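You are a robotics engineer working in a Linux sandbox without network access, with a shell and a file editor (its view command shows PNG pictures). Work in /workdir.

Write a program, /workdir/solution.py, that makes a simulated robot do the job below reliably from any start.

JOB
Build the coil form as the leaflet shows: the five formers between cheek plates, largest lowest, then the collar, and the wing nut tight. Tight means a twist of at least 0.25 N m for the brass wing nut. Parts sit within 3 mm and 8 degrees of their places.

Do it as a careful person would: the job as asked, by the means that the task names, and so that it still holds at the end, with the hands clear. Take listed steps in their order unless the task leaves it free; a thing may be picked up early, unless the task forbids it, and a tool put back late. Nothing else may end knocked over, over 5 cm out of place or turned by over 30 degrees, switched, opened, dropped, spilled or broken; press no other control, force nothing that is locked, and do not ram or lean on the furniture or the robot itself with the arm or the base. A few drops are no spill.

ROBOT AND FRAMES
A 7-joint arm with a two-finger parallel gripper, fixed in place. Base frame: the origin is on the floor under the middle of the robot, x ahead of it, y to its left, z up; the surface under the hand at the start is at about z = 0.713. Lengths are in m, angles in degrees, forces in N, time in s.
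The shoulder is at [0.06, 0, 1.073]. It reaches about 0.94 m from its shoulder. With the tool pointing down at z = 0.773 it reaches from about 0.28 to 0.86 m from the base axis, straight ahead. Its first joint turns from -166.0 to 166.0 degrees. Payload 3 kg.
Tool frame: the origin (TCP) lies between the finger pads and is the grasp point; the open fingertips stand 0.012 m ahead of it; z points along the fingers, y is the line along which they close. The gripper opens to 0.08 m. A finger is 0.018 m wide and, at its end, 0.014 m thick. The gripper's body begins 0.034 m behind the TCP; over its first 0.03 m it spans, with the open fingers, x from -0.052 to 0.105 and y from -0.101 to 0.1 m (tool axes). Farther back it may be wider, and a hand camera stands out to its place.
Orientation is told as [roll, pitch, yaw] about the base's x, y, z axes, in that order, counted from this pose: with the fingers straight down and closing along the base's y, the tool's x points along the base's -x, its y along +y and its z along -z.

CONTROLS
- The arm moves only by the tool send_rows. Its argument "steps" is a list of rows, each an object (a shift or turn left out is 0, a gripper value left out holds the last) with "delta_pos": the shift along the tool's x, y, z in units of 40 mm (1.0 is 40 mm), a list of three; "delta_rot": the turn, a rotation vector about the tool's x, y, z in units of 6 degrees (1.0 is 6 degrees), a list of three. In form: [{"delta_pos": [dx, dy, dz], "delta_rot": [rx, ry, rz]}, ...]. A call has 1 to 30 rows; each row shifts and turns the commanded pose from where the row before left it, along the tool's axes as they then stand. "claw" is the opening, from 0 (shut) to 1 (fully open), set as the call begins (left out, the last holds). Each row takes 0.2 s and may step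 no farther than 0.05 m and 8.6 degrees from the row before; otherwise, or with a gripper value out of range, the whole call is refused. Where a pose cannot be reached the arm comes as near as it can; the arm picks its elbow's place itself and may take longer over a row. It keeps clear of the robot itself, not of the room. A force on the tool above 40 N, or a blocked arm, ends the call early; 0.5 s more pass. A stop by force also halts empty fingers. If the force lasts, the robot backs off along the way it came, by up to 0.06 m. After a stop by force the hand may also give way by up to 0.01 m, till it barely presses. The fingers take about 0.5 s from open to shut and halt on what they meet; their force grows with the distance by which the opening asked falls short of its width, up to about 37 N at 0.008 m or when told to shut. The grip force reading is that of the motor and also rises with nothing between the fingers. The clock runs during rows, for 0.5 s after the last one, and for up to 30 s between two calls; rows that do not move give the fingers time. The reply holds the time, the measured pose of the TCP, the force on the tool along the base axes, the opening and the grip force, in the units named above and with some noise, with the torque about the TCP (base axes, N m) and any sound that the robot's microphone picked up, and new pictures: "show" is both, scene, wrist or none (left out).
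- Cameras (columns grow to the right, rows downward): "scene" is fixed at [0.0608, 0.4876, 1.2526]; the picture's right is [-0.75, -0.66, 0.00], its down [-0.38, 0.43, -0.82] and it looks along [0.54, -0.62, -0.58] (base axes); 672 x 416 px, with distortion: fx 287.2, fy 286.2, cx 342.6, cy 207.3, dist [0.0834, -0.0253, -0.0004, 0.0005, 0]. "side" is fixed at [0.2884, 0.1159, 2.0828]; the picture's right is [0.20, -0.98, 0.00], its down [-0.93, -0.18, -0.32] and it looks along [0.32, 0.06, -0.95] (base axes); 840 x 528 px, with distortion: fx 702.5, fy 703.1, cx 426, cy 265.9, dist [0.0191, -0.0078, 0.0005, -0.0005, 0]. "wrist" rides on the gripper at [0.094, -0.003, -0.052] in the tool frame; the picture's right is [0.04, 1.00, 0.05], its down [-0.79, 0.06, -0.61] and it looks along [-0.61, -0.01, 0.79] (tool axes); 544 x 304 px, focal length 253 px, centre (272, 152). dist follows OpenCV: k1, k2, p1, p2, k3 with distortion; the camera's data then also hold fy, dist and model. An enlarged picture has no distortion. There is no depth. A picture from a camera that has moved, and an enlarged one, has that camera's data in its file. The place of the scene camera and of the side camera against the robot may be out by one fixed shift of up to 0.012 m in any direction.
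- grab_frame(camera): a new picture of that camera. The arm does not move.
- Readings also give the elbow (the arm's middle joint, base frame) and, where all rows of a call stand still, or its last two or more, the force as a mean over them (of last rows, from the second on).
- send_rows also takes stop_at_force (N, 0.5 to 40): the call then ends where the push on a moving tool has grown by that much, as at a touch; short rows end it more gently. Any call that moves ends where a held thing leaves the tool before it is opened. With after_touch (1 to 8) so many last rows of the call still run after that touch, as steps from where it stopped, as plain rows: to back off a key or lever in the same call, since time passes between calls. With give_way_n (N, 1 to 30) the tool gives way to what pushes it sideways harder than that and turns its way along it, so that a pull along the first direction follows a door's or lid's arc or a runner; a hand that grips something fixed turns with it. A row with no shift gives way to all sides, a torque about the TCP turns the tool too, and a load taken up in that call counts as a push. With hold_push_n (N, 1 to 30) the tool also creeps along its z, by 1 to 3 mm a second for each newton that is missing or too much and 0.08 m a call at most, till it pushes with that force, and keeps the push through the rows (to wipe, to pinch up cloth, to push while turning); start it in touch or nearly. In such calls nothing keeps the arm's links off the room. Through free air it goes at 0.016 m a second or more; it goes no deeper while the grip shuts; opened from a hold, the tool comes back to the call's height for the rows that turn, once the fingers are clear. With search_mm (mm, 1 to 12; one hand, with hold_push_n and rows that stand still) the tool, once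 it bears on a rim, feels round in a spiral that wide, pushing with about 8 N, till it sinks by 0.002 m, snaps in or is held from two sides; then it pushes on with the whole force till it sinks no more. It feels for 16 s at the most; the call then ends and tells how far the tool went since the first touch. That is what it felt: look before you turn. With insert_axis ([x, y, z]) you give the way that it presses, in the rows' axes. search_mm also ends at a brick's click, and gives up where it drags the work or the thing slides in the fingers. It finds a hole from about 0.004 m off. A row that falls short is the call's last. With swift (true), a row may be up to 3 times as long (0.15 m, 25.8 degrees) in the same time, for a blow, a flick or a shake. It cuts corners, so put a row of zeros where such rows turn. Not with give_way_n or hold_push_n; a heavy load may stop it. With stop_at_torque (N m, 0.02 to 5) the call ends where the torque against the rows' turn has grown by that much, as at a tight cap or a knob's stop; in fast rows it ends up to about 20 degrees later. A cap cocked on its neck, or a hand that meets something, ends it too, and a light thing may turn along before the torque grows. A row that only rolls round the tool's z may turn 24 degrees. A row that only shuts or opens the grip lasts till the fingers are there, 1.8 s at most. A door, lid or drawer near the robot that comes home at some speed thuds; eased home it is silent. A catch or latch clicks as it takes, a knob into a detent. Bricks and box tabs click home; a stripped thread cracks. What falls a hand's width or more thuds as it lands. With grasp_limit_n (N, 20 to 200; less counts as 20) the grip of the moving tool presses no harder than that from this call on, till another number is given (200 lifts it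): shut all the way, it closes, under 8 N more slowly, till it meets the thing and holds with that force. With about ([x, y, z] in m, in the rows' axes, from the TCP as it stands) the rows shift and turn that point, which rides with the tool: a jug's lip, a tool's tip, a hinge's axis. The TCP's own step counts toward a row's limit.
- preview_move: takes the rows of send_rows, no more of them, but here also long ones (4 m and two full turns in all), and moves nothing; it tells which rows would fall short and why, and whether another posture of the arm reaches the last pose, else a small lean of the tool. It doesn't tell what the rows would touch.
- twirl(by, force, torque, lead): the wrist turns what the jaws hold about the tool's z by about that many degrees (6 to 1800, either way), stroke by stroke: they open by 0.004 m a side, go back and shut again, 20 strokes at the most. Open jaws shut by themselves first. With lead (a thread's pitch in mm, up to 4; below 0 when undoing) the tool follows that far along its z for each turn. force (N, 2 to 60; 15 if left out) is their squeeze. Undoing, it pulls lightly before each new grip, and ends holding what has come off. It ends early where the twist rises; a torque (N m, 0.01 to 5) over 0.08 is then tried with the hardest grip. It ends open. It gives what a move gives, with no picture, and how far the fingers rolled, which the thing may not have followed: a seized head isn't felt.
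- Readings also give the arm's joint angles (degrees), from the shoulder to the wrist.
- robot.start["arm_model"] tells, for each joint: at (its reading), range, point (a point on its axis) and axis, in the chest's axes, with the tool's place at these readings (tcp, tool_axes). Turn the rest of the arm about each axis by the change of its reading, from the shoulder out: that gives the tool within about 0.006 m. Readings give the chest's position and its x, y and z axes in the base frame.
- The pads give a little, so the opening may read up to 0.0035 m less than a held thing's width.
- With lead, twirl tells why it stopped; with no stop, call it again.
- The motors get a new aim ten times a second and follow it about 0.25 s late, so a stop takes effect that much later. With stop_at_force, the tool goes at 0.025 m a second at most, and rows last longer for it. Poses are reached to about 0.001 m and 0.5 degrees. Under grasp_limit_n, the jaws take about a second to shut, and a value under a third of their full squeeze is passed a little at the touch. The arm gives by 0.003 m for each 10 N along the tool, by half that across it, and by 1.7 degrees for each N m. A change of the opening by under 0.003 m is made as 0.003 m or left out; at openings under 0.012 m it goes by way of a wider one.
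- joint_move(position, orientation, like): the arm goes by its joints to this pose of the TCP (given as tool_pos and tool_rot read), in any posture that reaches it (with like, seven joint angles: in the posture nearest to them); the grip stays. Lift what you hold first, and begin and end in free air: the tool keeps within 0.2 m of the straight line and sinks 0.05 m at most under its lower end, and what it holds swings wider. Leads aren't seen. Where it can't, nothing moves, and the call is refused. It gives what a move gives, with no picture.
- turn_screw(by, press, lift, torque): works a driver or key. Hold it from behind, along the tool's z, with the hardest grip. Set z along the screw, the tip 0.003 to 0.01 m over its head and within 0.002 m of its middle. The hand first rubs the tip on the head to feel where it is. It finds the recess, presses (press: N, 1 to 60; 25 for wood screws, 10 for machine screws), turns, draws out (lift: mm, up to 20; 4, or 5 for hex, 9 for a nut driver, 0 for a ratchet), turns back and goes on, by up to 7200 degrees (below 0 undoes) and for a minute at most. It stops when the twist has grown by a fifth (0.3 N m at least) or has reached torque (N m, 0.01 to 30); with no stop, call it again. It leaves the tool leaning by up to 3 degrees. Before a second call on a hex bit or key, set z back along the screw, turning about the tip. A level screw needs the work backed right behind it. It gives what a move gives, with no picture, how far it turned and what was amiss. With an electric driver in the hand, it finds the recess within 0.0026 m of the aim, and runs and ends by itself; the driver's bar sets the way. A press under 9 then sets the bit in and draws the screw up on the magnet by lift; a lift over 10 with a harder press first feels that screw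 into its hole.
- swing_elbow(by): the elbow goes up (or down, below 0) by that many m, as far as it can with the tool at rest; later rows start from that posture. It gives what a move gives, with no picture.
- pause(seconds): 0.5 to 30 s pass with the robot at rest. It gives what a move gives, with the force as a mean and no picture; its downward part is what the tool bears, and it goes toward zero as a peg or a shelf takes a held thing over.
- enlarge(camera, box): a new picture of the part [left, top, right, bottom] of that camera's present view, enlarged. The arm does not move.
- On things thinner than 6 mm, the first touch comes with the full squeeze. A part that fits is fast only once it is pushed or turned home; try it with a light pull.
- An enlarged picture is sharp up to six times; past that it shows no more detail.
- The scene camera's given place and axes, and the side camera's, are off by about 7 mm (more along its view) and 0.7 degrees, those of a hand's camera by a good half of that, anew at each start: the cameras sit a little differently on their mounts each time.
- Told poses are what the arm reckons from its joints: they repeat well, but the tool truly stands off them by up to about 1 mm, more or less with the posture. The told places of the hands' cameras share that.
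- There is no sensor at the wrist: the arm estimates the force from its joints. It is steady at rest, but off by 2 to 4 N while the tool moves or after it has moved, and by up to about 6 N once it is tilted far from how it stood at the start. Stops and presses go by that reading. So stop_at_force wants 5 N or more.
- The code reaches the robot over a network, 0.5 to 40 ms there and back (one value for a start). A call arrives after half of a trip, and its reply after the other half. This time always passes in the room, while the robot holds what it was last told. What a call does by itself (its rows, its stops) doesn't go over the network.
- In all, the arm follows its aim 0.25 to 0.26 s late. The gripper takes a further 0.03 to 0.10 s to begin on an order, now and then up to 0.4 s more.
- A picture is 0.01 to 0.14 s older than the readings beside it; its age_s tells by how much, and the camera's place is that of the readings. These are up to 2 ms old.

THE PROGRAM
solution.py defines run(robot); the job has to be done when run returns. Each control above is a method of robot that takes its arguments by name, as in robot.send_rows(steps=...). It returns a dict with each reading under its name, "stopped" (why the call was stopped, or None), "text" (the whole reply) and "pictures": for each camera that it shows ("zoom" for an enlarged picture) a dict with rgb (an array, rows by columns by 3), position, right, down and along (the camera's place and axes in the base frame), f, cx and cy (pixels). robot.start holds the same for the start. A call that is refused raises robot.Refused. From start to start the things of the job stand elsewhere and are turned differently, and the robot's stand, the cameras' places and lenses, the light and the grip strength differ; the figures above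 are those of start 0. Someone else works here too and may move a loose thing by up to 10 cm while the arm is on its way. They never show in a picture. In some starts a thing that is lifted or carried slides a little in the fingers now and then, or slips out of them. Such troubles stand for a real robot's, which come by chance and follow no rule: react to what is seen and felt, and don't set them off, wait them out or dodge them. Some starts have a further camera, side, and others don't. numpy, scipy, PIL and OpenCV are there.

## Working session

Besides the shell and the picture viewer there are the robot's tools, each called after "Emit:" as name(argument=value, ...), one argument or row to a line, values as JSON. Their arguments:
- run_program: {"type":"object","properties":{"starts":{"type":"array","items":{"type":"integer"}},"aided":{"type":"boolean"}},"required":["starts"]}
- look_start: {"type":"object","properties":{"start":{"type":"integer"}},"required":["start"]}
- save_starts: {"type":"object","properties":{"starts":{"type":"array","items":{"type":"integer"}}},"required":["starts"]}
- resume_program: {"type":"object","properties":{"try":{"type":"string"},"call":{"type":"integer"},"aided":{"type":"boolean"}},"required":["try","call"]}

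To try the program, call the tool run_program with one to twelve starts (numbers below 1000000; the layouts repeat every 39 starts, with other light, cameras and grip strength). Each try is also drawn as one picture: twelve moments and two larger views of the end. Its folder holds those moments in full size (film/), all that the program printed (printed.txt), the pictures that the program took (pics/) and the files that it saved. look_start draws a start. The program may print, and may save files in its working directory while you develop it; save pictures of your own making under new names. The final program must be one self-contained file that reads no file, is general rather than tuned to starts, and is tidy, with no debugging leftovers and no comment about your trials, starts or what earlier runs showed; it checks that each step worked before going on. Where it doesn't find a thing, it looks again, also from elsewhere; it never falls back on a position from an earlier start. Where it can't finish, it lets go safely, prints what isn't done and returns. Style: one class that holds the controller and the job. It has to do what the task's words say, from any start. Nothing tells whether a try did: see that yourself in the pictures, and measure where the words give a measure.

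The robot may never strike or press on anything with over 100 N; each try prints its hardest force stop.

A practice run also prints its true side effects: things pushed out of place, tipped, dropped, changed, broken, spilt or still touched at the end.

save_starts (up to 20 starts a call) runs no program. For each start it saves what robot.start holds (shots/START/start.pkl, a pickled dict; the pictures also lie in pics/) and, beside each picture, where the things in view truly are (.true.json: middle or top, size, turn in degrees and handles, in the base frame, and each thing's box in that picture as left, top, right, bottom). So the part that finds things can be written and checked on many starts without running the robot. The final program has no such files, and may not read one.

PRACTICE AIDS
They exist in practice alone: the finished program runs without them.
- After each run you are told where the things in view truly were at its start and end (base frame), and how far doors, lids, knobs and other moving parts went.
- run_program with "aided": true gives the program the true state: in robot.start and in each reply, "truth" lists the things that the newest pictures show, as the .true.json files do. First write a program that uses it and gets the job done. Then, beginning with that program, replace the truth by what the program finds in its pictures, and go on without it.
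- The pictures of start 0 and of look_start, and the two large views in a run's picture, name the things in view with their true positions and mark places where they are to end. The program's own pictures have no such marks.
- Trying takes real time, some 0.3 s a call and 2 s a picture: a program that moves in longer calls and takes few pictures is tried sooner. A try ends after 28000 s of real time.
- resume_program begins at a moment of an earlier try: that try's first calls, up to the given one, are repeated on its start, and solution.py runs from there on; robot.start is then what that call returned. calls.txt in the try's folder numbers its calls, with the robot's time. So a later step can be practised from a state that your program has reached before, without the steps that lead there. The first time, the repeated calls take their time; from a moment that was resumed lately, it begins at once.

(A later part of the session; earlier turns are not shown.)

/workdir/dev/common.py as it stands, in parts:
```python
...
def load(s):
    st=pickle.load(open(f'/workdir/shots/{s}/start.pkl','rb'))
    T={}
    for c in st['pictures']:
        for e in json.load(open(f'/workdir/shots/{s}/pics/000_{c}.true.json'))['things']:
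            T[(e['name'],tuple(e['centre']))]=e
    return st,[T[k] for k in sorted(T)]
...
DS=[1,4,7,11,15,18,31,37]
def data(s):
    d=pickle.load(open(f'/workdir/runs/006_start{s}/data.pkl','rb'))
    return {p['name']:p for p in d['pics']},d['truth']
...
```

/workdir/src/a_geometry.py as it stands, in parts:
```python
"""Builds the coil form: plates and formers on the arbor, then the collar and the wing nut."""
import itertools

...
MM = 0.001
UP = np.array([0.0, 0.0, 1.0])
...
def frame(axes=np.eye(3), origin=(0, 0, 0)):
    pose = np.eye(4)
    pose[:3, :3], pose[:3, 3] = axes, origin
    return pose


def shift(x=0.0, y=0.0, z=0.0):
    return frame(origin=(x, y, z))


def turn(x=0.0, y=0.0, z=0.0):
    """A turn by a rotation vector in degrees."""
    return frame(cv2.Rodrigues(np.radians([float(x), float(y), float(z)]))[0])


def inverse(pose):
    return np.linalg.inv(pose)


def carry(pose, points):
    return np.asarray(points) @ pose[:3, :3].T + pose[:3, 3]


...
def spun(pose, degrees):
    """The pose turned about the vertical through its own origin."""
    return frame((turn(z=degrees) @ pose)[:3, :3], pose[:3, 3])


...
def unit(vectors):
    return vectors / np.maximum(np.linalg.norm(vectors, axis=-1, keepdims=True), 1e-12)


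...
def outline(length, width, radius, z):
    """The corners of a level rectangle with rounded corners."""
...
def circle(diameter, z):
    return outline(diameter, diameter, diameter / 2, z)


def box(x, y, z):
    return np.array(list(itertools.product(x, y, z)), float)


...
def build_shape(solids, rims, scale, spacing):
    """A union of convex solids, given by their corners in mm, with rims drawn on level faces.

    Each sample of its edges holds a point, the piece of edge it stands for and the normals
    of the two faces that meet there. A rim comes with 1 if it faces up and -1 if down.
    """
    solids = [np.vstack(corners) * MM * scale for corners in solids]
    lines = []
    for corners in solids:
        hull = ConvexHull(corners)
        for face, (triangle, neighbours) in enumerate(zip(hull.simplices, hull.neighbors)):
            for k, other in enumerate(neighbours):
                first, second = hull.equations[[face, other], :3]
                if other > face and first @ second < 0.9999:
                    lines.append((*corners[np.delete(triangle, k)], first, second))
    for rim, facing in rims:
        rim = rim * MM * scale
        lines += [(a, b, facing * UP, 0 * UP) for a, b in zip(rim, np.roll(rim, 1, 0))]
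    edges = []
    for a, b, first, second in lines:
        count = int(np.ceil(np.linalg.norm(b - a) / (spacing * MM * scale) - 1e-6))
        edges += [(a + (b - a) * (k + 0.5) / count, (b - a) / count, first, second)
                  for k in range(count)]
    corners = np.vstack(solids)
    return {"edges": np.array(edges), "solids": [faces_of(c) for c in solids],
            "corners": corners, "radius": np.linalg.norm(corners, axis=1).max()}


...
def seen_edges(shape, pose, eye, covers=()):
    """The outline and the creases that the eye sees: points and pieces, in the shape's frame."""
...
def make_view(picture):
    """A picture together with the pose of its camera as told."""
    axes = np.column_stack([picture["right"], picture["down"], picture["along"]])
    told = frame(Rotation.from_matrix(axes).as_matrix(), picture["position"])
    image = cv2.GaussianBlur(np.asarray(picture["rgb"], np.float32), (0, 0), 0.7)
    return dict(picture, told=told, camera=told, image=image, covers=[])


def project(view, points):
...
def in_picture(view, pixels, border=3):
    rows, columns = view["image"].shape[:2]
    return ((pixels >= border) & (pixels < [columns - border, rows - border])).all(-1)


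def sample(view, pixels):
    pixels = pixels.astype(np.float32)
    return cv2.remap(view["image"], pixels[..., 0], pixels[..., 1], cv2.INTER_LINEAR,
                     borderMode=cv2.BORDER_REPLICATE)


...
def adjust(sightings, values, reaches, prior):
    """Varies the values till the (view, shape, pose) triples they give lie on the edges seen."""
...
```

```bash
cd /workdir; cat > src/b_vision.py <<'E'


def edge_field(image):
    """The direction of the colour edge at each pixel, as a doubled angle of length 0 to 1."""
    across = cv2.Sobel(image, cv2.CV_32F, 1, 0, scale=1 / 8)
    down = cv2.Sobel(image, cv2.CV_32F, 0, 1, scale=1 / 8)
    xx, yy, xy = [cv2.GaussianBlur((a * b).sum(2), (0, 0), 1.0)
                  for a, b in [(across, across), (down, down), (across, down)]]
    grain = 2 + 2 * np.median(xx + yy)
    return np.dstack([yy - xx, -2 * xy]) / (xx + yy + grain)[..., None]


def doubled(pieces):
    """Pieces of edge as doubled angles, keeping their lengths."""
    x, y = pieces.T
    return np.column_stack([x * x - y * y, 2 * x * y]) / np.maximum(np.hypot(x, y), 1e-12)[:, None]


def agreement(shape, pose, views):
    """How well the edges in the pictures bear out a shape at this pose, from 0 to 1."""
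    agreed, expected = 0.0, 1e-9
    for view in views:
        if "field" not in view:
            view["field"] = edge_field(view["image"])
        points, pieces = seen_edges(shape, pose, view["camera"][:3, 3], view["covers"])
        pixels = project(view, carry(pose, points))
        inside = in_picture(view, pixels)
        along = doubled(project(view, carry(pose, points + pieces)) - pixels)[inside]
        columns, rows = np.rint(pixels[inside]).astype(int).T
        agreed += (view["field"][rows, columns] * along).sum()
        expected += np.linalg.norm(along, axis=1).sum()
    return agreed / max(expected, 150)


def match(shape, pose, view, half, yaws, step, count=1):
    """Slides and spins a shape over a level square round a pose; gives the best (score, pose)."""
    overhead = pose[:3, 3] + 100 * UP
    level = np.median(carry(pose, seen_edges(shape, pose, overhead)[0])[:, 2])
    eye = view["camera"][:3, 3] if half < 0.05 else overhead
    rim, span = int((shape["width"] / 2 + 0.012) / step), int(half / step)
    ticks = np.arange(-rim - span, rim + span + 1) * step
    x, y = np.meshgrid(ticks + pose[0, 3], ticks + pose[1, 3])
    pixels = project(view, np.dstack([x, y, np.full_like(x, level)]))
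    blur = 0.35 * step * view["f"] / np.linalg.norm(view["camera"][:3, 3] - pose[:3, 3])
    plan = sample({"image": cv2.GaussianBlur(view["image"], (0, 0), blur)}, pixels)
    field = (edge_field(plan) * in_picture(view, pixels)[..., None]).astype(np.float32)

    def flat(points):
        cast = eye + (points - eye) * ((level - eye[2]) / (points[:, 2:] - eye[2]))
        return (cast - pose[:3, 3])[:, :2] / step + rim

    scores = []
    for yaw in yaws:
        placed = spun(pose, yaw)
        points, pieces = seen_edges(shape, placed, eye)
        cells = flat(carry(placed, points))
        along = doubled(flat(carry(placed, points + pieces)) - cells)
        used = (abs(carry(placed, points)[:, 2] - level) < 0.017) & (abs(cells - rim) < rim).all(1)
        template = np.zeros((2 * rim + 1, 2 * rim + 1, 2), np.float32)
        np.add.at(template, tuple(np.rint(cells[used]).astype(int).T[::-1]),
                  along[used] / np.linalg.norm(along[used], axis=1).sum())
        scores.append(cv2.matchTemplate(field, template, cv2.TM_CCORR))
    best, which, places = np.max(scores, 0), np.argmax(scores, 0), []
    for _ in range(count):
        row, column = np.unravel_index(best.argmax(), best.shape)
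        offset = shift((column - span) * step, (row - span) * step)
        places.append((best[row, column], offset @ spun(pose, yaws[which[row, column]])))
        cv2.circle(best, (int(column), int(row)), int(shape["width"] / 4 / step), -1, -1)
    return places


def nudged(pose, values):
    """The pose shifted (mm) and turned about its origin (degrees), in the base's axes."""
    return frame((turn(*values[3:6]) @ pose)[:3, :3], pose[:3, 3] + values[:3] * MM)


def fit(shape, pose, views, tilt=0.1, height=8.0, reaches=(3, 1.5, 0.8, 0.5)):
    """Refines a pose whose tilt (degrees) and height (mm) are about that unsure."""
    unsure = np.array([20, 20, height, tilt, tilt, 20])
    values = adjust(lambda v: [(view, shape, nudged(pose, v)) for view in views],
                    np.zeros(6), reaches, lambda v: v / unsure)
    pose = nudged(pose, values)
    return agreement(shape, pose, views), pose


def has_colour(kind, shape, pose, view):
    """Whether the face of a thing at this pose has the colour of its kind."""
    points = seen_edges(shape, pose, pose[:3, 3] + 100 * UP)[0] * [0.75, 0.75, 1]
    colours = sample(view, project(view, carry(pose, points))[None])
    hue, saturation, _ = cv2.cvtColor(colours / 255, cv2.COLOR_RGB2HSV)[0].T
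    hue_from, hue_to, palest, richest = COLOURS[kind]
    return np.mean(((hue - hue_from) % 360 <= hue_to - hue_from)
                   & (saturation >= palest) & (saturation <= richest)) > 0.4


# ---------------------------------------------------------------- the kit, in mm at its usual size

SLABS = {  # length, width, radius of the corners, thickness
    "cheek plate": (108, 56, 16.3, 5),
    "red former": (92, 44, 19.2, 14),
    "yellow former": (82, 40, 17.3, 14),
    "green former": (72, 36, 15.2, 14),
    "blue former": (62, 32, 13.2, 14),
    "white former": (52, 28, 11.2, 14),
}
PLATE, *FORMERS = SLABS
COLLAR, NUT, ARBOR = "collar", "wing nut", "arbor"
ORDER = [kind for former in FORMERS for kind in (PLATE, former)] + [PLATE, COLLAR, NUT]
COLOURS = {  # hue from, hue to, least and most saturation
    PLATE: (-25, 36, 0.12, 1), "red former": (-18, 20, 0.35, 1), "yellow former": (30, 72, 0.25, 1),
    "green former": (90, 170, 0.18, 1), "blue former": (185, 245, 0.25, 1),
    "white former": (0, 360, 0, 0.55), COLLAR: (0, 360, 0, 0.55), NUT: (12, 70, 0.25, 1),
    ARBOR: (95, 205, 0.07, 0.75),
}
FLANGE_TOP, SHOULDER, STUD_TOP = 30, 126.4, 148.8
WING = [(7, 1.7), (12.5, 3), (19.6, 9.6), (22.5, 13.8), (21.4, 19.4), (19, 22), (13.4, 21), (7, 11.3)]


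def kit_shapes(scale):
    """The shape of each thing: x runs along it and the origin is the middle of its underside."""
    shapes = {}
    for kind, (length, width, radius, height) in SLABS.items():
        body = [outline(length, width, radius, z) for z in (0, height)]
        shapes[kind] = build_shape([body], [(outline(16.6, 10.6, 0, height), 1)], scale, 2)
    shapes[COLLAR] = build_shape([[circle(32, 0.4), circle(32, 10.2), circle(30.4, 11)]],
                                 [(circle(10.3, 11), 1)], scale, 1.6)
    wings = [[(side * x, y, z) for x, z in WING for y in (-1.8, 1.8)] for side in (1, -1)]
    shapes[NUT] = build_shape([[circle(17.8, 0.2), circle(17.8, 12)]] + wings,
                              [(circle(8.9, 12), 1), (circle(8.9, 0.2), -1)], scale, 1.2)
    shapes[ARBOR] = build_shape([
        [outline(150, 110, 0, 0), outline(150, 110, 0, 19.5)],
        [circle(42.4, 19.5), circle(42.4, FLANGE_TOP)],
        [outline(16, 10, 0, FLANGE_TOP), outline(16, 10, 0, SHOULDER), outline(10.6, 5.4, 0, 129.4)],
        [circle(8, SHOULDER), circle(8, STUD_TOP - 1.3), circle(6.1, STUD_TOP)]], [], scale, 2)
    return shapes
E
python - <<'E'
import re
p='/workdir/src/a_geometry.py'; s=open(p).read()
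s=s.replace('"radius": np.linalg.norm(corners, axis=1).max()}','"width": 2 * np.linalg.norm(corners[:, :2], axis=1).max()}')
open(p,'w').write(s)
E
cat > dev/t1.py <<'E'
import os; os.environ['OPENBLAS_NUM_THREADS']='1'
import sys,time; sys.path[:0]=['/workdir/dev']
from common import load,data,DS,montage,lab
exec(open('/workdir/src/a_geometry.py').read()+open('/workdir/src/b_vision.py').read())
np.set_printoptions(suppress=True,linewidth=200,precision=2)
NAME={'cheek plate':'plate','collar':'collar','wing nut':'nut',**{f:f.split()[0] for f in FORMERS}}
if sys.argv[1]=='a':
  SH={sc:kit_shapes(sc)[ARBOR] for sc in (.91,.955,1,1.045,1.09)}
  for s in list(range(41))+[43,78,82,1000,5003,77777,123456,999999]:
    st,T=load(s); v=make_view(st['pictures']['wrist']); a=[e for e in T if 'arbor' in e['name']][0]
    p=np.array(st['tool_pos']); c=[.06,0]+unit(p[:2]-[.06,0])*.6; t=time.time()
    R=sorted([(q,sc,P) for sc,sh in SH.items() for q,P in match(sh,shift(*c,.712),v,.4,np.arange(0,180,5),.003,3)],key=lambda r:-r[0])
    print(s,in_picture(v,project(v,np.array(a['centre'])-[0,0,.05])),[('%.2f'%q,sc,int(np.hypot(*(P[:2,3]-a['centre'][:2]))*1e3),int(has_colour(ARBOR,SH[sc],P,v))) for q,sc,P in R[:4]],'%.1f'%(time.time()-t))
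else:
  for s in DS:
    D,T=data(s); sc=[e for e in T if 'arbor' in e['name']][0]['size'][1]/.15; SH=kit_shapes(sc)
    for k in D:
        if 'z' in k or k[4:5]!='s' or k[5]=='1': continue
        v=make_view(D[k]); out=[]; t=time.time()
        for kind in ([PLATE] if k[0]=='p' else FORMERS+[COLLAR]):
            E=[e for e in T if NAME[kind] in e['name']]
            c=np.mean([e['centre'] for e in T if k[:4] in e['name'] and 'leaf' not in e['name']],0)
            R=match(SH[kind],shift(*c[:2],E[0]['foot_top_z'][0]),v,.22,[0] if kind==COLLAR else np.arange(0,180,5),.0015,len(E)+2)
            out.append(NAME[kind]+' '+' '.join('%.2f%s%s'%(q,'*' if min(np.hypot(*(P[:2,3]-e['centre'][:2])) for e in E)<.014 else '','' if has_colour(kind,SH[kind],P,v) else 'x') for q,P in R))
        print(s,' | '.join(out),'%.1f'%(time.time()-t))
E
python dev/t1.py a > /tmp/a.txt & python dev/t1.py b; wait; cat /tmp/a.txt
```

```text
1 plate 0.80* 0.75* 0.75* 0.75* 0.73* 0.66* 0.44 0.42x 0.2
1 plate 0.82* 0.76* 0.74* 0.71* 0.69* 0.63* 0.46x 0.46x 0.2
1 red 0.86x 0.74* 0.62x | yellow 0.91* 0.75x 0.68x | green 0.85* 0.84x 0.72x | blue 0.88* 0.86x 0.66x | white 0.89* 0.74 0.53 | collar 0.92* 0.57* 0.55 1.5
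1 red 0.84x 0.77* 0.56x | yellow 0.91* 0.74x 0.63x | green 0.86x 0.81* 0.73x | blue 0.88* 0.86x 0.69x | white 0.90* 0.75x 0.49x | collar 0.93* 0.59* 0.53 1.5
4 plate 0.81* 0.75* 0.74* 0.73* 0.63* 0.56x 0.54* 0.43 0.2
4 plate 0.83* 0.78* 0.75* 0.72* 0.72* 0.72* 0.53x 0.43 0.2
4 red 0.83* 0.78x 0.65x | yellow 0.83* 0.79x 0.61x | green 0.86* 0.81x 0.61x | blue 0.89* 0.83x 0.66x | white 0.89* 0.76 0.49 | collar 0.93* 0.58* 0.52 1.5
4 red 0.88* 0.70x 0.59x | yellow 0.77x 0.76* 0.67x | green 0.88x 0.86* 0.63x | blue 0.89* 0.84x 0.72x | white 0.89* 0.76x 0.51 | collar 0.94* 0.54* 0.53* 1.5
7 plate 0.80* 0.73* 0.71* 0.67* 0.58* 0.42* 0.39 0.39 0.2
7 plate 0.84* 0.78* 0.74* 0.71* 0.70* 0.66* 0.38 0.37 0.2
7 red 0.86x 0.71* 0.57x | yellow 0.92* 0.78x 0.65x | green 0.87* 0.85x 0.73x | blue 0.90* 0.82x 0.67x | white 0.90* 0.72 0.53 | collar 0.92* 0.54 0.53* 1.5
7 red 0.86x 0.68x 0.66* | yellow 0.91* 0.82x 0.63x | green 0.86* 0.82x 0.72x | blue 0.89* 0.85x 0.63x | white 0.90* 0.72x 0.48 | collar 0.94* 0.59* 0.52 1.4
11 plate 0.86* 0.82* 0.75* 0.74* 0.71* 0.65* 0.47x 0.39x 0.2
11 plate 0.81* 0.80* 0.79* 0.79* 0.71* 0.68* 0.54x 0.40x 0.2
11 red 0.87* 0.63x 0.60x | yellow 0.76x 0.72* 0.69x | green 0.84* 0.74x 0.70x | blue 0.89* 0.77x 0.70x | white 0.90* 0.75 0.48 | collar 0.93* 0.56* 0.56 1.3
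11 red 0.89* 0.77x 0.55x | yellow 0.88* 0.75x 0.75x | green 0.87* 0.83x 0.74x | blue 0.88* 0.82x 0.73x | white 0.91* 0.80x 0.51x | collar 0.94* 0.57* 0.54 1.3
15 plate 0.78* 0.78* 0.77* 0.71* 0.66* 0.58* 0.50x 0.43 0.2
15 plate 0.84* 0.74* 0.68* 0.67* 0.62* 0.57* 0.51x 0.44 0.2
15 red 0.87* 0.69x 0.57x | yellow 0.82* 0.82x 0.68x | green 0.84* 0.80x 0.78x | blue 0.87* 0.77x 0.77x | white 0.89* 0.82 0.53 | collar 0.93* 0.64* 0.59* 1.5
15 red 0.87* 0.74x 0.58x | yellow 0.87* 0.82x 0.73x | green 0.83* 0.80x 0.75x | blue 0.88* 0.81x 0.79x | white 0.89* 0.82x 0.54 | collar 0.92* 0.58 0.58* 1.5
18 plate 0.80* 0.77* 0.74* 0.74* 0.70* 0.53* 0.52x 0.47x 0.2
18 plate 0.76* 0.72* 0.72* 0.70* 0.62* 0.56* 0.44x 0.41x 0.2
18 red 0.81* 0.77x 0.54x | yellow 0.91* 0.67x 0.66x | green 0.82* 0.81x 0.77x | blue 0.88* 0.77x 0.73x | white 0.87* 0.79 0.49 | collar 0.93* 0.56 0.55* 1.4
18 red 0.79* 0.78x 0.55x | yellow 0.90* 0.74x 0.68x | green 0.83x 0.81x 0.78* | blue 0.87* 0.83x 0.71x | white 0.88* 0.80x 0.50x | collar 0.93* 0.55 0.54 1.5
31 plate 0.80* 0.77* 0.75* 0.73* 0.72* 0.61* 0.45x 0.42 0.2
31 plate 0.79* 0.75* 0.71* 0.70* 0.68* 0.66* 0.49x 0.41 0.2
31 red 0.86* 0.85x 0.61x | yellow 0.91* 0.74x 0.70x | green 0.85x 0.84x 0.83* | blue 0.88* 0.79x 0.76x | white 0.87* 0.82 0.52 | collar 0.92* 0.62* 0.61* 1.4
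31 red 0.83* 0.80x 0.68x | yellow 0.91* 0.77x 0.75x | green 0.82x 0.81* 0.81x | blue 0.87* 0.81x 0.78x | white 0.87* 0.81x 0.52 | collar 0.92* 0.66* 0.64* 1.4
37 plate 0.75* 0.75* 0.75* 0.73* 0.71* 0.71* 0.45x 0.41 0.2
37 plate 0.80* 0.76* 0.71* 0.68* 0.68* 0.65* 0.44x 0.44 0.2
37 red 0.86* 0.82x 0.62x | yellow 0.90* 0.71x 0.71x | green 0.86* 0.82x 0.80x | blue 0.87* 0.85x 0.77x | white 0.88* 0.79x 0.52 | collar 0.92* 0.67* 0.67* 1.4
37 red 0.81* 0.81x 0.60x | yellow 0.90* 0.74x 0.70x | green 0.84x 0.82x 0.82* | blue 0.87* 0.85x 0.74x | white 0.88* 0.79x 0.49 | collar 0.92* 0.64* 0.61* 1.4
0 True [('0.63', 0.955, 5, 1), ('0.62', 1, 5, 1), ('0.57', 0.91, 5, 1), ('0.55', 0.91, 232, 0)] 1.1
1 True [('0.60', 1, 11, 1), ('0.59', 0.955, 14, 1), ('0.53', 0.955, 237, 0), ('0.53', 1.045, 235, 0)] 1.1
2 True [('0.72', 0.91, 5, 1), ('0.72', 0.955, 5, 1), ('0.61', 1, 5, 1), ('0.49', 0.91, 286, 0)] 1.1
3 True [('0.72', 0.955, 2, 1), ('0.70', 0.91, 2, 1), ('0.65', 1, 2, 1), ('0.52', 1.045, 3, 1)] 1.1
4 True [('0.65', 1, 6, 1), ('0.62', 0.955, 6, 1), ('0.57', 1.045, 6, 1), ('0.56', 0.91, 349, 0)] 1.1
5 True [('0.60', 0.91, 327, 0), ('0.53', 0.955, 332, 0), ('0.52', 1.09, 344, 0), ('0.51', 1.045, 344, 0)] 1.1
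6 True [('0.77', 0.91, 350, 0), ('0.72', 0.955, 350, 1), ('0.67', 0.91, 3, 1), ('0.66', 1, 349, 0)] 1.1
7 True [('0.68', 1.045, 22, 1), ('0.66', 1.09, 19, 1), ('0.64', 1, 22, 1), ('0.51', 0.955, 22, 1)] 1.1
8 True [('0.77', 1, 4, 1), ('0.75', 0.955, 4, 1), ('0.73', 1.045, 3, 1), ('0.65', 0.91, 4, 1)] 1.1
9 False [('0.44', 0.91, 347, 0), ('0.41', 0.91, 342, 0), ('0.41', 0.955, 347, 0), ('0.41', 0.955, 340, 0)] 1.1
10 True [('0.68', 1.045, 3, 1), ('0.65', 1, 5, 1), ('0.65', 1.09, 1, 1), ('0.54', 0.955, 5, 1)] 1.1
11 False [('0.49', 1.09, 301, 0), ('0.48', 1.045, 302, 0), ('0.47', 0.91, 323, 0), ('0.47', 0.955, 309, 0)] 1.1
12 False [('0.48', 0.955, 296, 0), ('0.48', 0.91, 296, 0), ('0.44', 1, 293, 0), ('0.42', 1.09, 331, 0)] 1.1
13 True [('0.66', 1.09, 335, 0), ('0.61', 1.045, 335, 0), ('0.59', 1, 330, 0), ('0.58', 0.91, 327, 0)] 1.1
14 True [('0.74', 1.045, 8, 1), ('0.72', 1.09, 8, 1), ('0.71', 1, 11, 1), ('0.62', 0.955, 8, 1)] 1.1
15 True [('0.62', 0.91, 332, 0), ('0.60', 0.91, 12, 1), ('0.60', 0.955, 327, 0), ('0.57', 1, 327, 0)] 1.1
16 True [('0.67', 0.955, 351, 0), ('0.66', 1, 348, 0), ('0.65', 0.91, 351, 0), ('0.65', 1.045, 13, 1)] 1.1
17 True [('0.73', 1, 11, 1), ('0.71', 0.955, 11, 1), ('0.70', 1.045, 14, 1), ('0.64', 0.91, 11, 1)] 1.1
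18 True [('0.50', 0.955, 272, 0), ('0.49', 0.91, 276, 0), ('0.48', 1, 272, 0), ('0.44', 0.91, 294, 0)] 1.1
19 True [('0.67', 0.955, 4, 1), ('0.64', 0.91, 4, 1), ('0.62', 1, 7, 1), ('0.59', 0.91, 374, 0)] 1.1
20 True [('0.51', 0.955, 428, 0), ('0.50', 1, 428, 0), ('0.49', 1.045, 365, 0), ('0.48', 1.09, 354, 0)] 1.1
21 False [('0.60', 0.91, 323, 0), ('0.57', 1, 325, 0), ('0.55', 1.045, 326, 0), ('0.55', 0.955, 325, 0)] 1.1
22 False [('0.57', 0.91, 305, 0), ('0.56', 1, 305, 0), ('0.56', 0.955, 305, 0), ('0.53', 1.045, 304, 0)] 1.1
23 False [('0.52', 0.91, 328, 0), ('0.52', 1.045, 289, 0), ('0.51', 1, 291, 0), ('0.49', 0.955, 328, 0)] 1.1
24 False [('0.45', 0.955, 264, 0), ('0.45', 0.91, 261, 0), ('0.42', 0.955, 296, 0), ('0.42', 0.91, 298, 0)] 1.1
25 True [('0.71', 1, 3, 1), ('0.71', 0.955, 3, 1), ('0.66', 1.045, 6, 1), ('0.62', 0.91, 3, 1)] 1.1
26 True [('0.70', 1.045, 4, 1), ('0.70', 1, 4, 1), ('0.63', 1.09, 7, 1), ('0.61', 0.955, 4, 1)] 1.1
27 True [('0.70', 0.91, 9, 1), ('0.67', 0.955, 9, 1), ('0.55', 1, 9, 1), ('0.52', 1.09, 318, 0)] 1.1
28 True [('0.43', 0.91, 312, 0), ('0.42', 0.91, 202, 0), ('0.42', 1.09, 210, 0), ('0.40', 0.955, 203, 0)] 1.0
29 True [('0.70', 1, 9, 1), ('0.69', 0.955, 9, 1), ('0.65', 1.045, 12, 1), ('0.63', 0.91, 9, 1)] 1.1
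30 True [('0.69', 0.955, 6, 1), ('0.66', 0.91, 6, 1), ('0.66', 1, 3, 1), ('0.54', 1.045, 3, 1)] 1.1
31 True [('0.68', 0.91, 22, 1), ('0.61', 0.955, 25, 1), ('0.51', 1.09, 266, 0), ('0.49', 1.045, 264, 0)] 1.1
32 True [('0.49', 0.955, 254, 0), ('0.47', 1.09, 217, 0), ('0.47', 0.955, 20, 1), ('0.47', 0.91, 254, 0)] 1.0
33 True [('0.72', 0.91, 343, 0), ('0.65', 1.045, 11, 1), ('0.64', 0.955, 341, 0), ('0.62', 1.09, 9, 1)] 1.1
34 True [('0.71', 0.91, 275, 1), ('0.69', 0.955, 273, 1), ('0.67', 1, 271, 0), ('0.61', 1.045, 269, 0)] 1.0
35 True [('0.70', 0.91, 8, 1), ('0.69', 0.955, 11, 1), ('0.59', 1, 11, 1), ('0.56', 0.955, 215, 0)] 1.1
36 True [('0.68', 0.955, 10, 1), ('0.67', 1, 7, 1), ('0.63', 0.91, 10, 1), ('0.57', 1.045, 4, 1)] 1.0
37 True [('0.55', 1.045, 298, 0), ('0.54', 1.09, 338, 0), ('0.53', 0.91, 174, 0), ('0.52', 1.045, 338, 0)] 1.1
38 True [('0.62', 1.045, 3, 1), ('0.62', 1, 6, 1), ('0.56', 1.09, 3, 1), ('0.54', 0.955, 6, 1)] 1.1
39 True [('0.73', 0.955, 3, 1), ('0.73', 1, 3, 1), ('0.68', 0.91, 3, 1), ('0.66', 1.045, 3, 1)] 1.0
40 True [('0.75', 1, 7, 1), ('0.74', 0.955, 7, 1), ('0.74', 1.045, 9, 1), ('0.67', 0.91, 7, 1)] 1.0
43 True [('0.56', 0.91, 210, 0), ('0.54', 0.91, 15, 1), ('0.53', 0.955, 18, 1), ('0.50', 0.955, 259, 0)] 1.1
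78 True [('0.61', 0.955, 8, 1), ('0.60', 1, 6, 1), ('0.56', 0.91, 10, 1), ('0.54', 0.91, 234, 0)] 1.0
82 True [('0.65', 1, 6, 1), ('0.62', 0.955, 6, 1), ('0.61', 1.045, 6, 1), ('0.50', 0.955, 189, 0)] 1.1
1000 True [('0.63', 1, 7, 1), ('0.61', 0.955, 4, 1), ('0.57', 1.045, 7, 1), ('0.49', 0.91, 4, 1)] 1.1
5003 True [('0.71', 1.09, 7, 1), ('0.70', 1.045, 9, 1), ('0.65', 1, 9, 1), ('0.50', 0.955, 18, 1)] 1.0
77777 False [('0.60', 1.09, 371, 0), ('0.57', 0.91, 356, 0), ('0.54', 0.955, 356, 0), ('0.51', 1.09, 292, 0)] 1.1
123456 True [('0.55', 1.09, 304, 0), ('0.55', 1.09, 355, 0), ('0.48', 1.045, 304, 0), ('0.48', 1.09, 325, 0)] 1.0
999999 True [('0.61', 0.955, 4, 1), ('0.60', 1, 4, 1), ('0.56', 0.91, 2, 1), ('0.54', 1.045, 4, 1)] 0.9
```

```bash
cd /workdir; python - <<'E'
p='/workdir/src/b_vision.py'; s=open(p).read()
a=s.index('def has_colour'); b=s.index('# ---------------------------------------------------------------- the kit')
s=s[:a]+s[b:]
s=s.replace('''def match(shape''','''def coloured(image, colour):
    """Where a picture has a colour, given as a range of hue and a range of saturation."""
    hue, saturation, _ = cv2.split(cv2.cvtColor(image / 255, cv2.COLOR_RGB2HSV))
    hue_from, hue_to, palest, richest = colour
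    return ((hue - hue_from) % 360 <= hue_to - hue_from) & (saturation >= palest) & (saturation <= richest)


def match(shape''')
s=s.replace('''    field = (edge_field(plan) * in_picture(view, pixels)[..., None]).astype(np.float32)
''','''    field = np.dstack([edge_field(plan), coloured(plan, shape["colour"]) - 1.0])
    field = np.where(in_picture(view, pixels)[..., None], field, [0, 0, -0.5]).astype(np.float32)
''')
s=s.replace('''        template = np.zeros((2 * rim + 1, 2 * rim + 1, 2), np.float32)
        np.add.at(template, tuple(np.rint(cells[used]).astype(int).T[::-1]),
                  along[used] / np.linalg.norm(along[used], axis=1).sum())
''','''        cells, along = cells[used], along[used]
        face = flat(carry(placed, top * [0.75, 0.75, 1])).clip(0, 2 * rim)
        template = np.zeros((2 * rim + 1, 2 * rim + 1, 3), np.float32)
        np.add.at(template[..., :2], tuple(np.rint(cells).astype(int).T[::-1]),
                  along / np.linalg.norm(along, axis=1).sum())
        np.add.at(template[..., 2], tuple(np.rint(face).astype(int).T[::-1]), 0.5 / len(face))
''')
s=s.replace('''    level = np.median(carry(pose, seen_edges(shape, pose, overhead)[0])[:, 2])
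''','''    top = seen_edges(shape, pose, overhead)[0]
    level = np.median(carry(pose, top)[:, 2])
    top = top[np.linalg.norm(top[:, :2], axis=1) > 0.17 * shape["width"]]
''')
s=s.replace('''    return shapes
''','''    return {kind: dict(shape, colour=COLOURS[kind]) for kind, shape in shapes.items()}


# ---------------------------------------------------------------- the hand, in mm in the tool's frame

DOWN = frame(np.diag([1.0, -1.0, -1.0]))  # fingers down, the camera towards x


@functools.cache
def hand_shape(opening):
    """Fingers at an opening in whole mm, then body, cable box, camera, its bracket and wrist."""
    solids = []
    for side in (1, -1):
        def across(near, far):
            return side * (opening / 2 + near), side * (opening / 2 + far)
        solids += [[box((-9, 9), across(0, 14), (-6.5, 12))],
                   [box((-10.5, 10.5), across(7, 15), (-6.5,)),
                    box((-10.5, 10.5), across(10, 26.5), (-27, -36))]]
    solids += [[box((-21, 21), (-105, 105), (-33,)), box((-33, 33), (-108, 108), (-90, -104))],
               [box((-56, -20), (-40, 40), (-54, -104))],
               [box((72, 125), (-35, 35), (-33, -95))],
               [box((20, 110), (-20, 20), (-80, -104))],
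               [circle(116, -100), circle(116, -290)]]
    return build_shape(solids, [], 1, 8)


def hand_pose(heading, lean=0.0, roll=0.0):
    """The camera's side faces the heading; lean lifts the camera, roll lifts a finger."""
    return turn(z=heading) @ turn(x=roll) @ turn(y=-lean) @ DOWN


def gap(one, others):
    """The least distance from a (shape, pose) to other such pairs; below 0 where they overlap."""
    least = 1.0
    for other in others:
        for (shape, pose), (solid, place) in [(one, other), (other, one)]:
            points = carry(inverse(place) @ pose, shape["edges"][:, 0])
            for faces in solid["solids"]:
                least = min(least, (points @ faces[:, :3].T + faces[:, 3]).max(1).min())
    return least


def lowest(shape, pose):
    return carry(pose, shape["corners"])[:, 2].min()


def posture(pose, shoulder):
    """With the elbow up: the arm's stretch, and the wrist's swivel, bend and twist in degrees."""
    upper, lower, crank, offset, hand = 0.3266, 0.3928, np.radians(12.1), 0.088, 0.207
    x, z = pose[:3, 0], pose[:3, 2]
    flange = pose[:3, 3] - hand * z - shoulder
    forearm = unit(flange * [1, 1, 0])
    for _ in range(4):
        outward = unit(forearm - (forearm @ z) * z)
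        wrist = flange - offset * outward
        stretch, ahead = np.linalg.norm(wrist), unit(wrist * [1, 1, 0])
        fold = np.arccos(min(1.0, (stretch ** 2 + lower ** 2 - upper ** 2) / (2 * stretch * lower)))
        pitch = np.arcsin(wrist[2] / stretch) - fold - crank
        forearm = ahead * np.cos(pitch) + UP * np.sin(pitch)
    below = ahead * np.sin(pitch) - UP * np.cos(pitch)
    swivel, bend = np.degrees(np.arccos(np.clip(
        [unit(z - (forearm @ z) * forearm) @ below, forearm @ z], -1, 1)))
    twist = np.degrees(np.arctan2(outward @ pose[:3, 1], -outward @ x))
    return stretch, swivel, bend, (twist + 225) % 360 - 225
''')
open(p,'w').write(s)
p='/workdir/src/a_geometry.py'; s=open(p).read()
s=s.replace('import itertools','import functools\nimport itertools')
open(p,'w').write(s)
E
cat > dev/t2.py <<'E'
import os; os.environ['OPENBLAS_NUM_THREADS']='1'
import sys,time; sys.path[:0]=['/workdir/dev']
from common import load,data,DS,montage,lab
exec(open('/workdir/src/a_geometry.py').read()+open('/workdir/src/b_vision.py').read())
np.set_printoptions(suppress=True,linewidth=200,precision=2)
def tool(p): return frame(Rotation.from_euler('xyz',p['tool_rot'],degrees=True).as_matrix()@np.diag([-1,1,-1]),p['tool_pos'])
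S=np.array([.06,0,1.073])
D,T=data(7)
for k in list(D)[:40]:
    if 'z' not in k: print(k,np.array(posture(tool(D[k]),S)),D[k]['q'])
for s in range(39):
    st,T=load(s); sc=[e for e in T if 'arbor' in e['name']][0]['size'][1]/.15
    for e in T:
        k=[k for k in SLABS if k.split()[0] in e['name'].split()[:2] and 'board' not in e['name']]
        if not k:
            if ('nut' in e['name'] or 'collar' in e['name']) and np.hypot(e['centre'][0]-.06,e['centre'][1])>.68: print(s,e)
            continue
        l,w,r,h=np.array(SLABS[k[0]])*sc*MM; P=shift(*e['centre'][:2],e['foot_top_z'][1])@turn(z=e['yaw']+90)
        def best(rolls,skews,leans=(0,10,20,30,40,50)): return min((round(posture(P@turn(z=end)@shift(-(l/2-r-.003))@hand_pose(sk,le,ro),S)[0],3),le,ro,sk) for end in (0,180) for le in leans for ro in rolls for sk in skews if -205<posture(P@turn(z=end)@hand_pose(sk,le,ro),S)[3]<115)
        if best([0],[0])[0]>.712: print(s,'%.2f'%sc,k[0],*[np.array(best(*a))*[1000,1,1,1] for a in [([0],[0]),([-8,8],[0]),([0],[-15,15]),([-8,8],[-10,10]),([-8,8],[-20,20])]])
E
python dev/t1.py a > /tmp/a.txt 2>&1; python dev/t2.py
```

```text
arbhigh [ 0.51  0.34 74.26  2.26] [74.1, 0.1, -7.9, 115.9, 0.3, 74.2, 2.2]
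arb0 [ 0.44  0.   43.91  1.77] [72.4, 4.5, -6.7, 131.7, 0.7, 43.9, 1.3]
arb1 [ 0.52  0.18 46.54 86.05] [83.6, 19.9, -14.9, 114.5, 6.8, 46.7, 81.4]
arb2 [ 0.6   0.54 74.48  1.  ] [68.1, 31.5, -3.7, 94.2, 2.4, 74.5, -0.2]
arb3 [  0.49   0.14  43.42 -85.45] [51.6, 14.5, 6.8, 122.2, -2.3, 43.5, -83.8]
arb4 [   0.56    0.09   50.31 -172.03] [46.4, 27.3, 16.6, 103.6, -9.8, 50.7, -166.0]
arb5 [   0.43   10.69   13.26 -160.81] [47.8, 13.2, 12.9, 134.1, -20.3, 14.0, -155.0]
plats0 [   0.52    4.22   31.95 -168.01] [60.8, 21.4, 24.3, 113.3, -19.2, 33.5, -158.1]
plats1 [  0.55  24.27  56.4  -70.71] [83.7, 21.4, 7.6, 106.4, -27.3, 57.4, -68.9]
plats2 [ 0.57  0.53 64.84  1.35] [84.1, 22.6, 3.5, 102.7, -0.9, 64.9, 2.3]
plat0 [ 0.51  0.36 33.42  1.54] [87.6, 30.0, 2.5, 116.6, -2.6, 33.3, 3.0]
plat1 [ 0.52  0.18 33.47 89.49] [102.8, 31.5, -14.2, 115.5, 13.3, 34.3, 80.7]
plat2 [ 0.67  0.48 84.58  0.6 ] [87.0, 54.6, 4.1, 71.0, -2.7, 84.5, 2.2]
plat3 [  0.49   0.19  31.4  -89.4 ] [69.1, 29.9, 20.0, 119.9, -18.0, 32.8, -77.1]
plat4 [   0.5     0.01   31.92 -181.17] [51.6, 35.4, 36.1, 117.6, -34.1, 37.5, -158.6]
plat5 [  0.53  41.25  48.   -46.82] [94.8, 33.5, 5.3, 112.6, -44.5, 49.6, -45.2]
plat6 [ 0.54  0.3  54.36  1.16] [86.4, 25.3, 4.2, 110.7, -1.9, 54.3, 2.7]
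coils0 [   0.45    4.75   25.94 -167.84] [46.1, 8.9, -9.3, 130.5, -1.6, 25.8, -170.2]
9 0.97 cheek plate [729.  30.   0.   0.] [709.  20.   8.   0.] [706.  40.   0.  15.] [699.  30.   8.  10.] [689.  30.   8.  20.]
14 {'name': 'brass wing nut', 'centre': [0.675, 0.364, 0.736], 'size': [0.046, 0.018, 0.022], 'yaw': 72.0, 'tilt': 0, 'foot_top_z': [0.724, 0.747], 'box': [464, 474, 490, 488]}
14 1.03 yellow former [769.  20.   0.   0.] [746.  20.  -8.   0.] [743.  40.   0. -15.] [735.  30.  -8. -10.] [720.  40.  -8. -20.]
16 1.03 green former [738.  30.   0.   0.] [717.  20.  -8.   0.] [713.  40.   0. -15.] [707.  30.  -8. -10.] [697.  30.  -8. -20.]
22 1.04 cheek plate [719.  40.   0.   0.] [704.  30.   8.   0.] [699.  50.   0.  15.] [695.  30.   8.  10.] [688.  30.   8.  20.]
26 {'name': 'brass wing nut', 'centre': [0.717, 0.239, 0.726], 'size': [0.047, 0.019, 0.023], 'yaw': 98.0, 'tilt': 0, 'foot_top_z': [0.715, 0.738], 'box': [551, 316, 562, 340]}
26 1.06 yellow former [780.   0.   0.   0.] [755.   0.  -8.   0.] [765.  30.   0. -15.] [750.  20.  -8. -10.] [739.  30.  -8. -20.]
33 1.04 cheek plate [718.  20.   0.   0.] [697.  10.   8.   0.] [696.  40.   0.  15.] [688.  20.   8.  10.] [679.  30.   8.  20.]
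33 1.04 cheek plate [743.  30.   0.   0.] [724.  30.   8.   0.] [717.  50.   0.  15.] [712.  40.   8.  10.] [703.  40.   8.  20.]
38 1.04 red former [742.  20.   0.   0.] [719.  20.  -8.   0.] [717.  40.   0. -15.] [710.  30.  -8. -10.] [700.  30.  -8. -20.]
```

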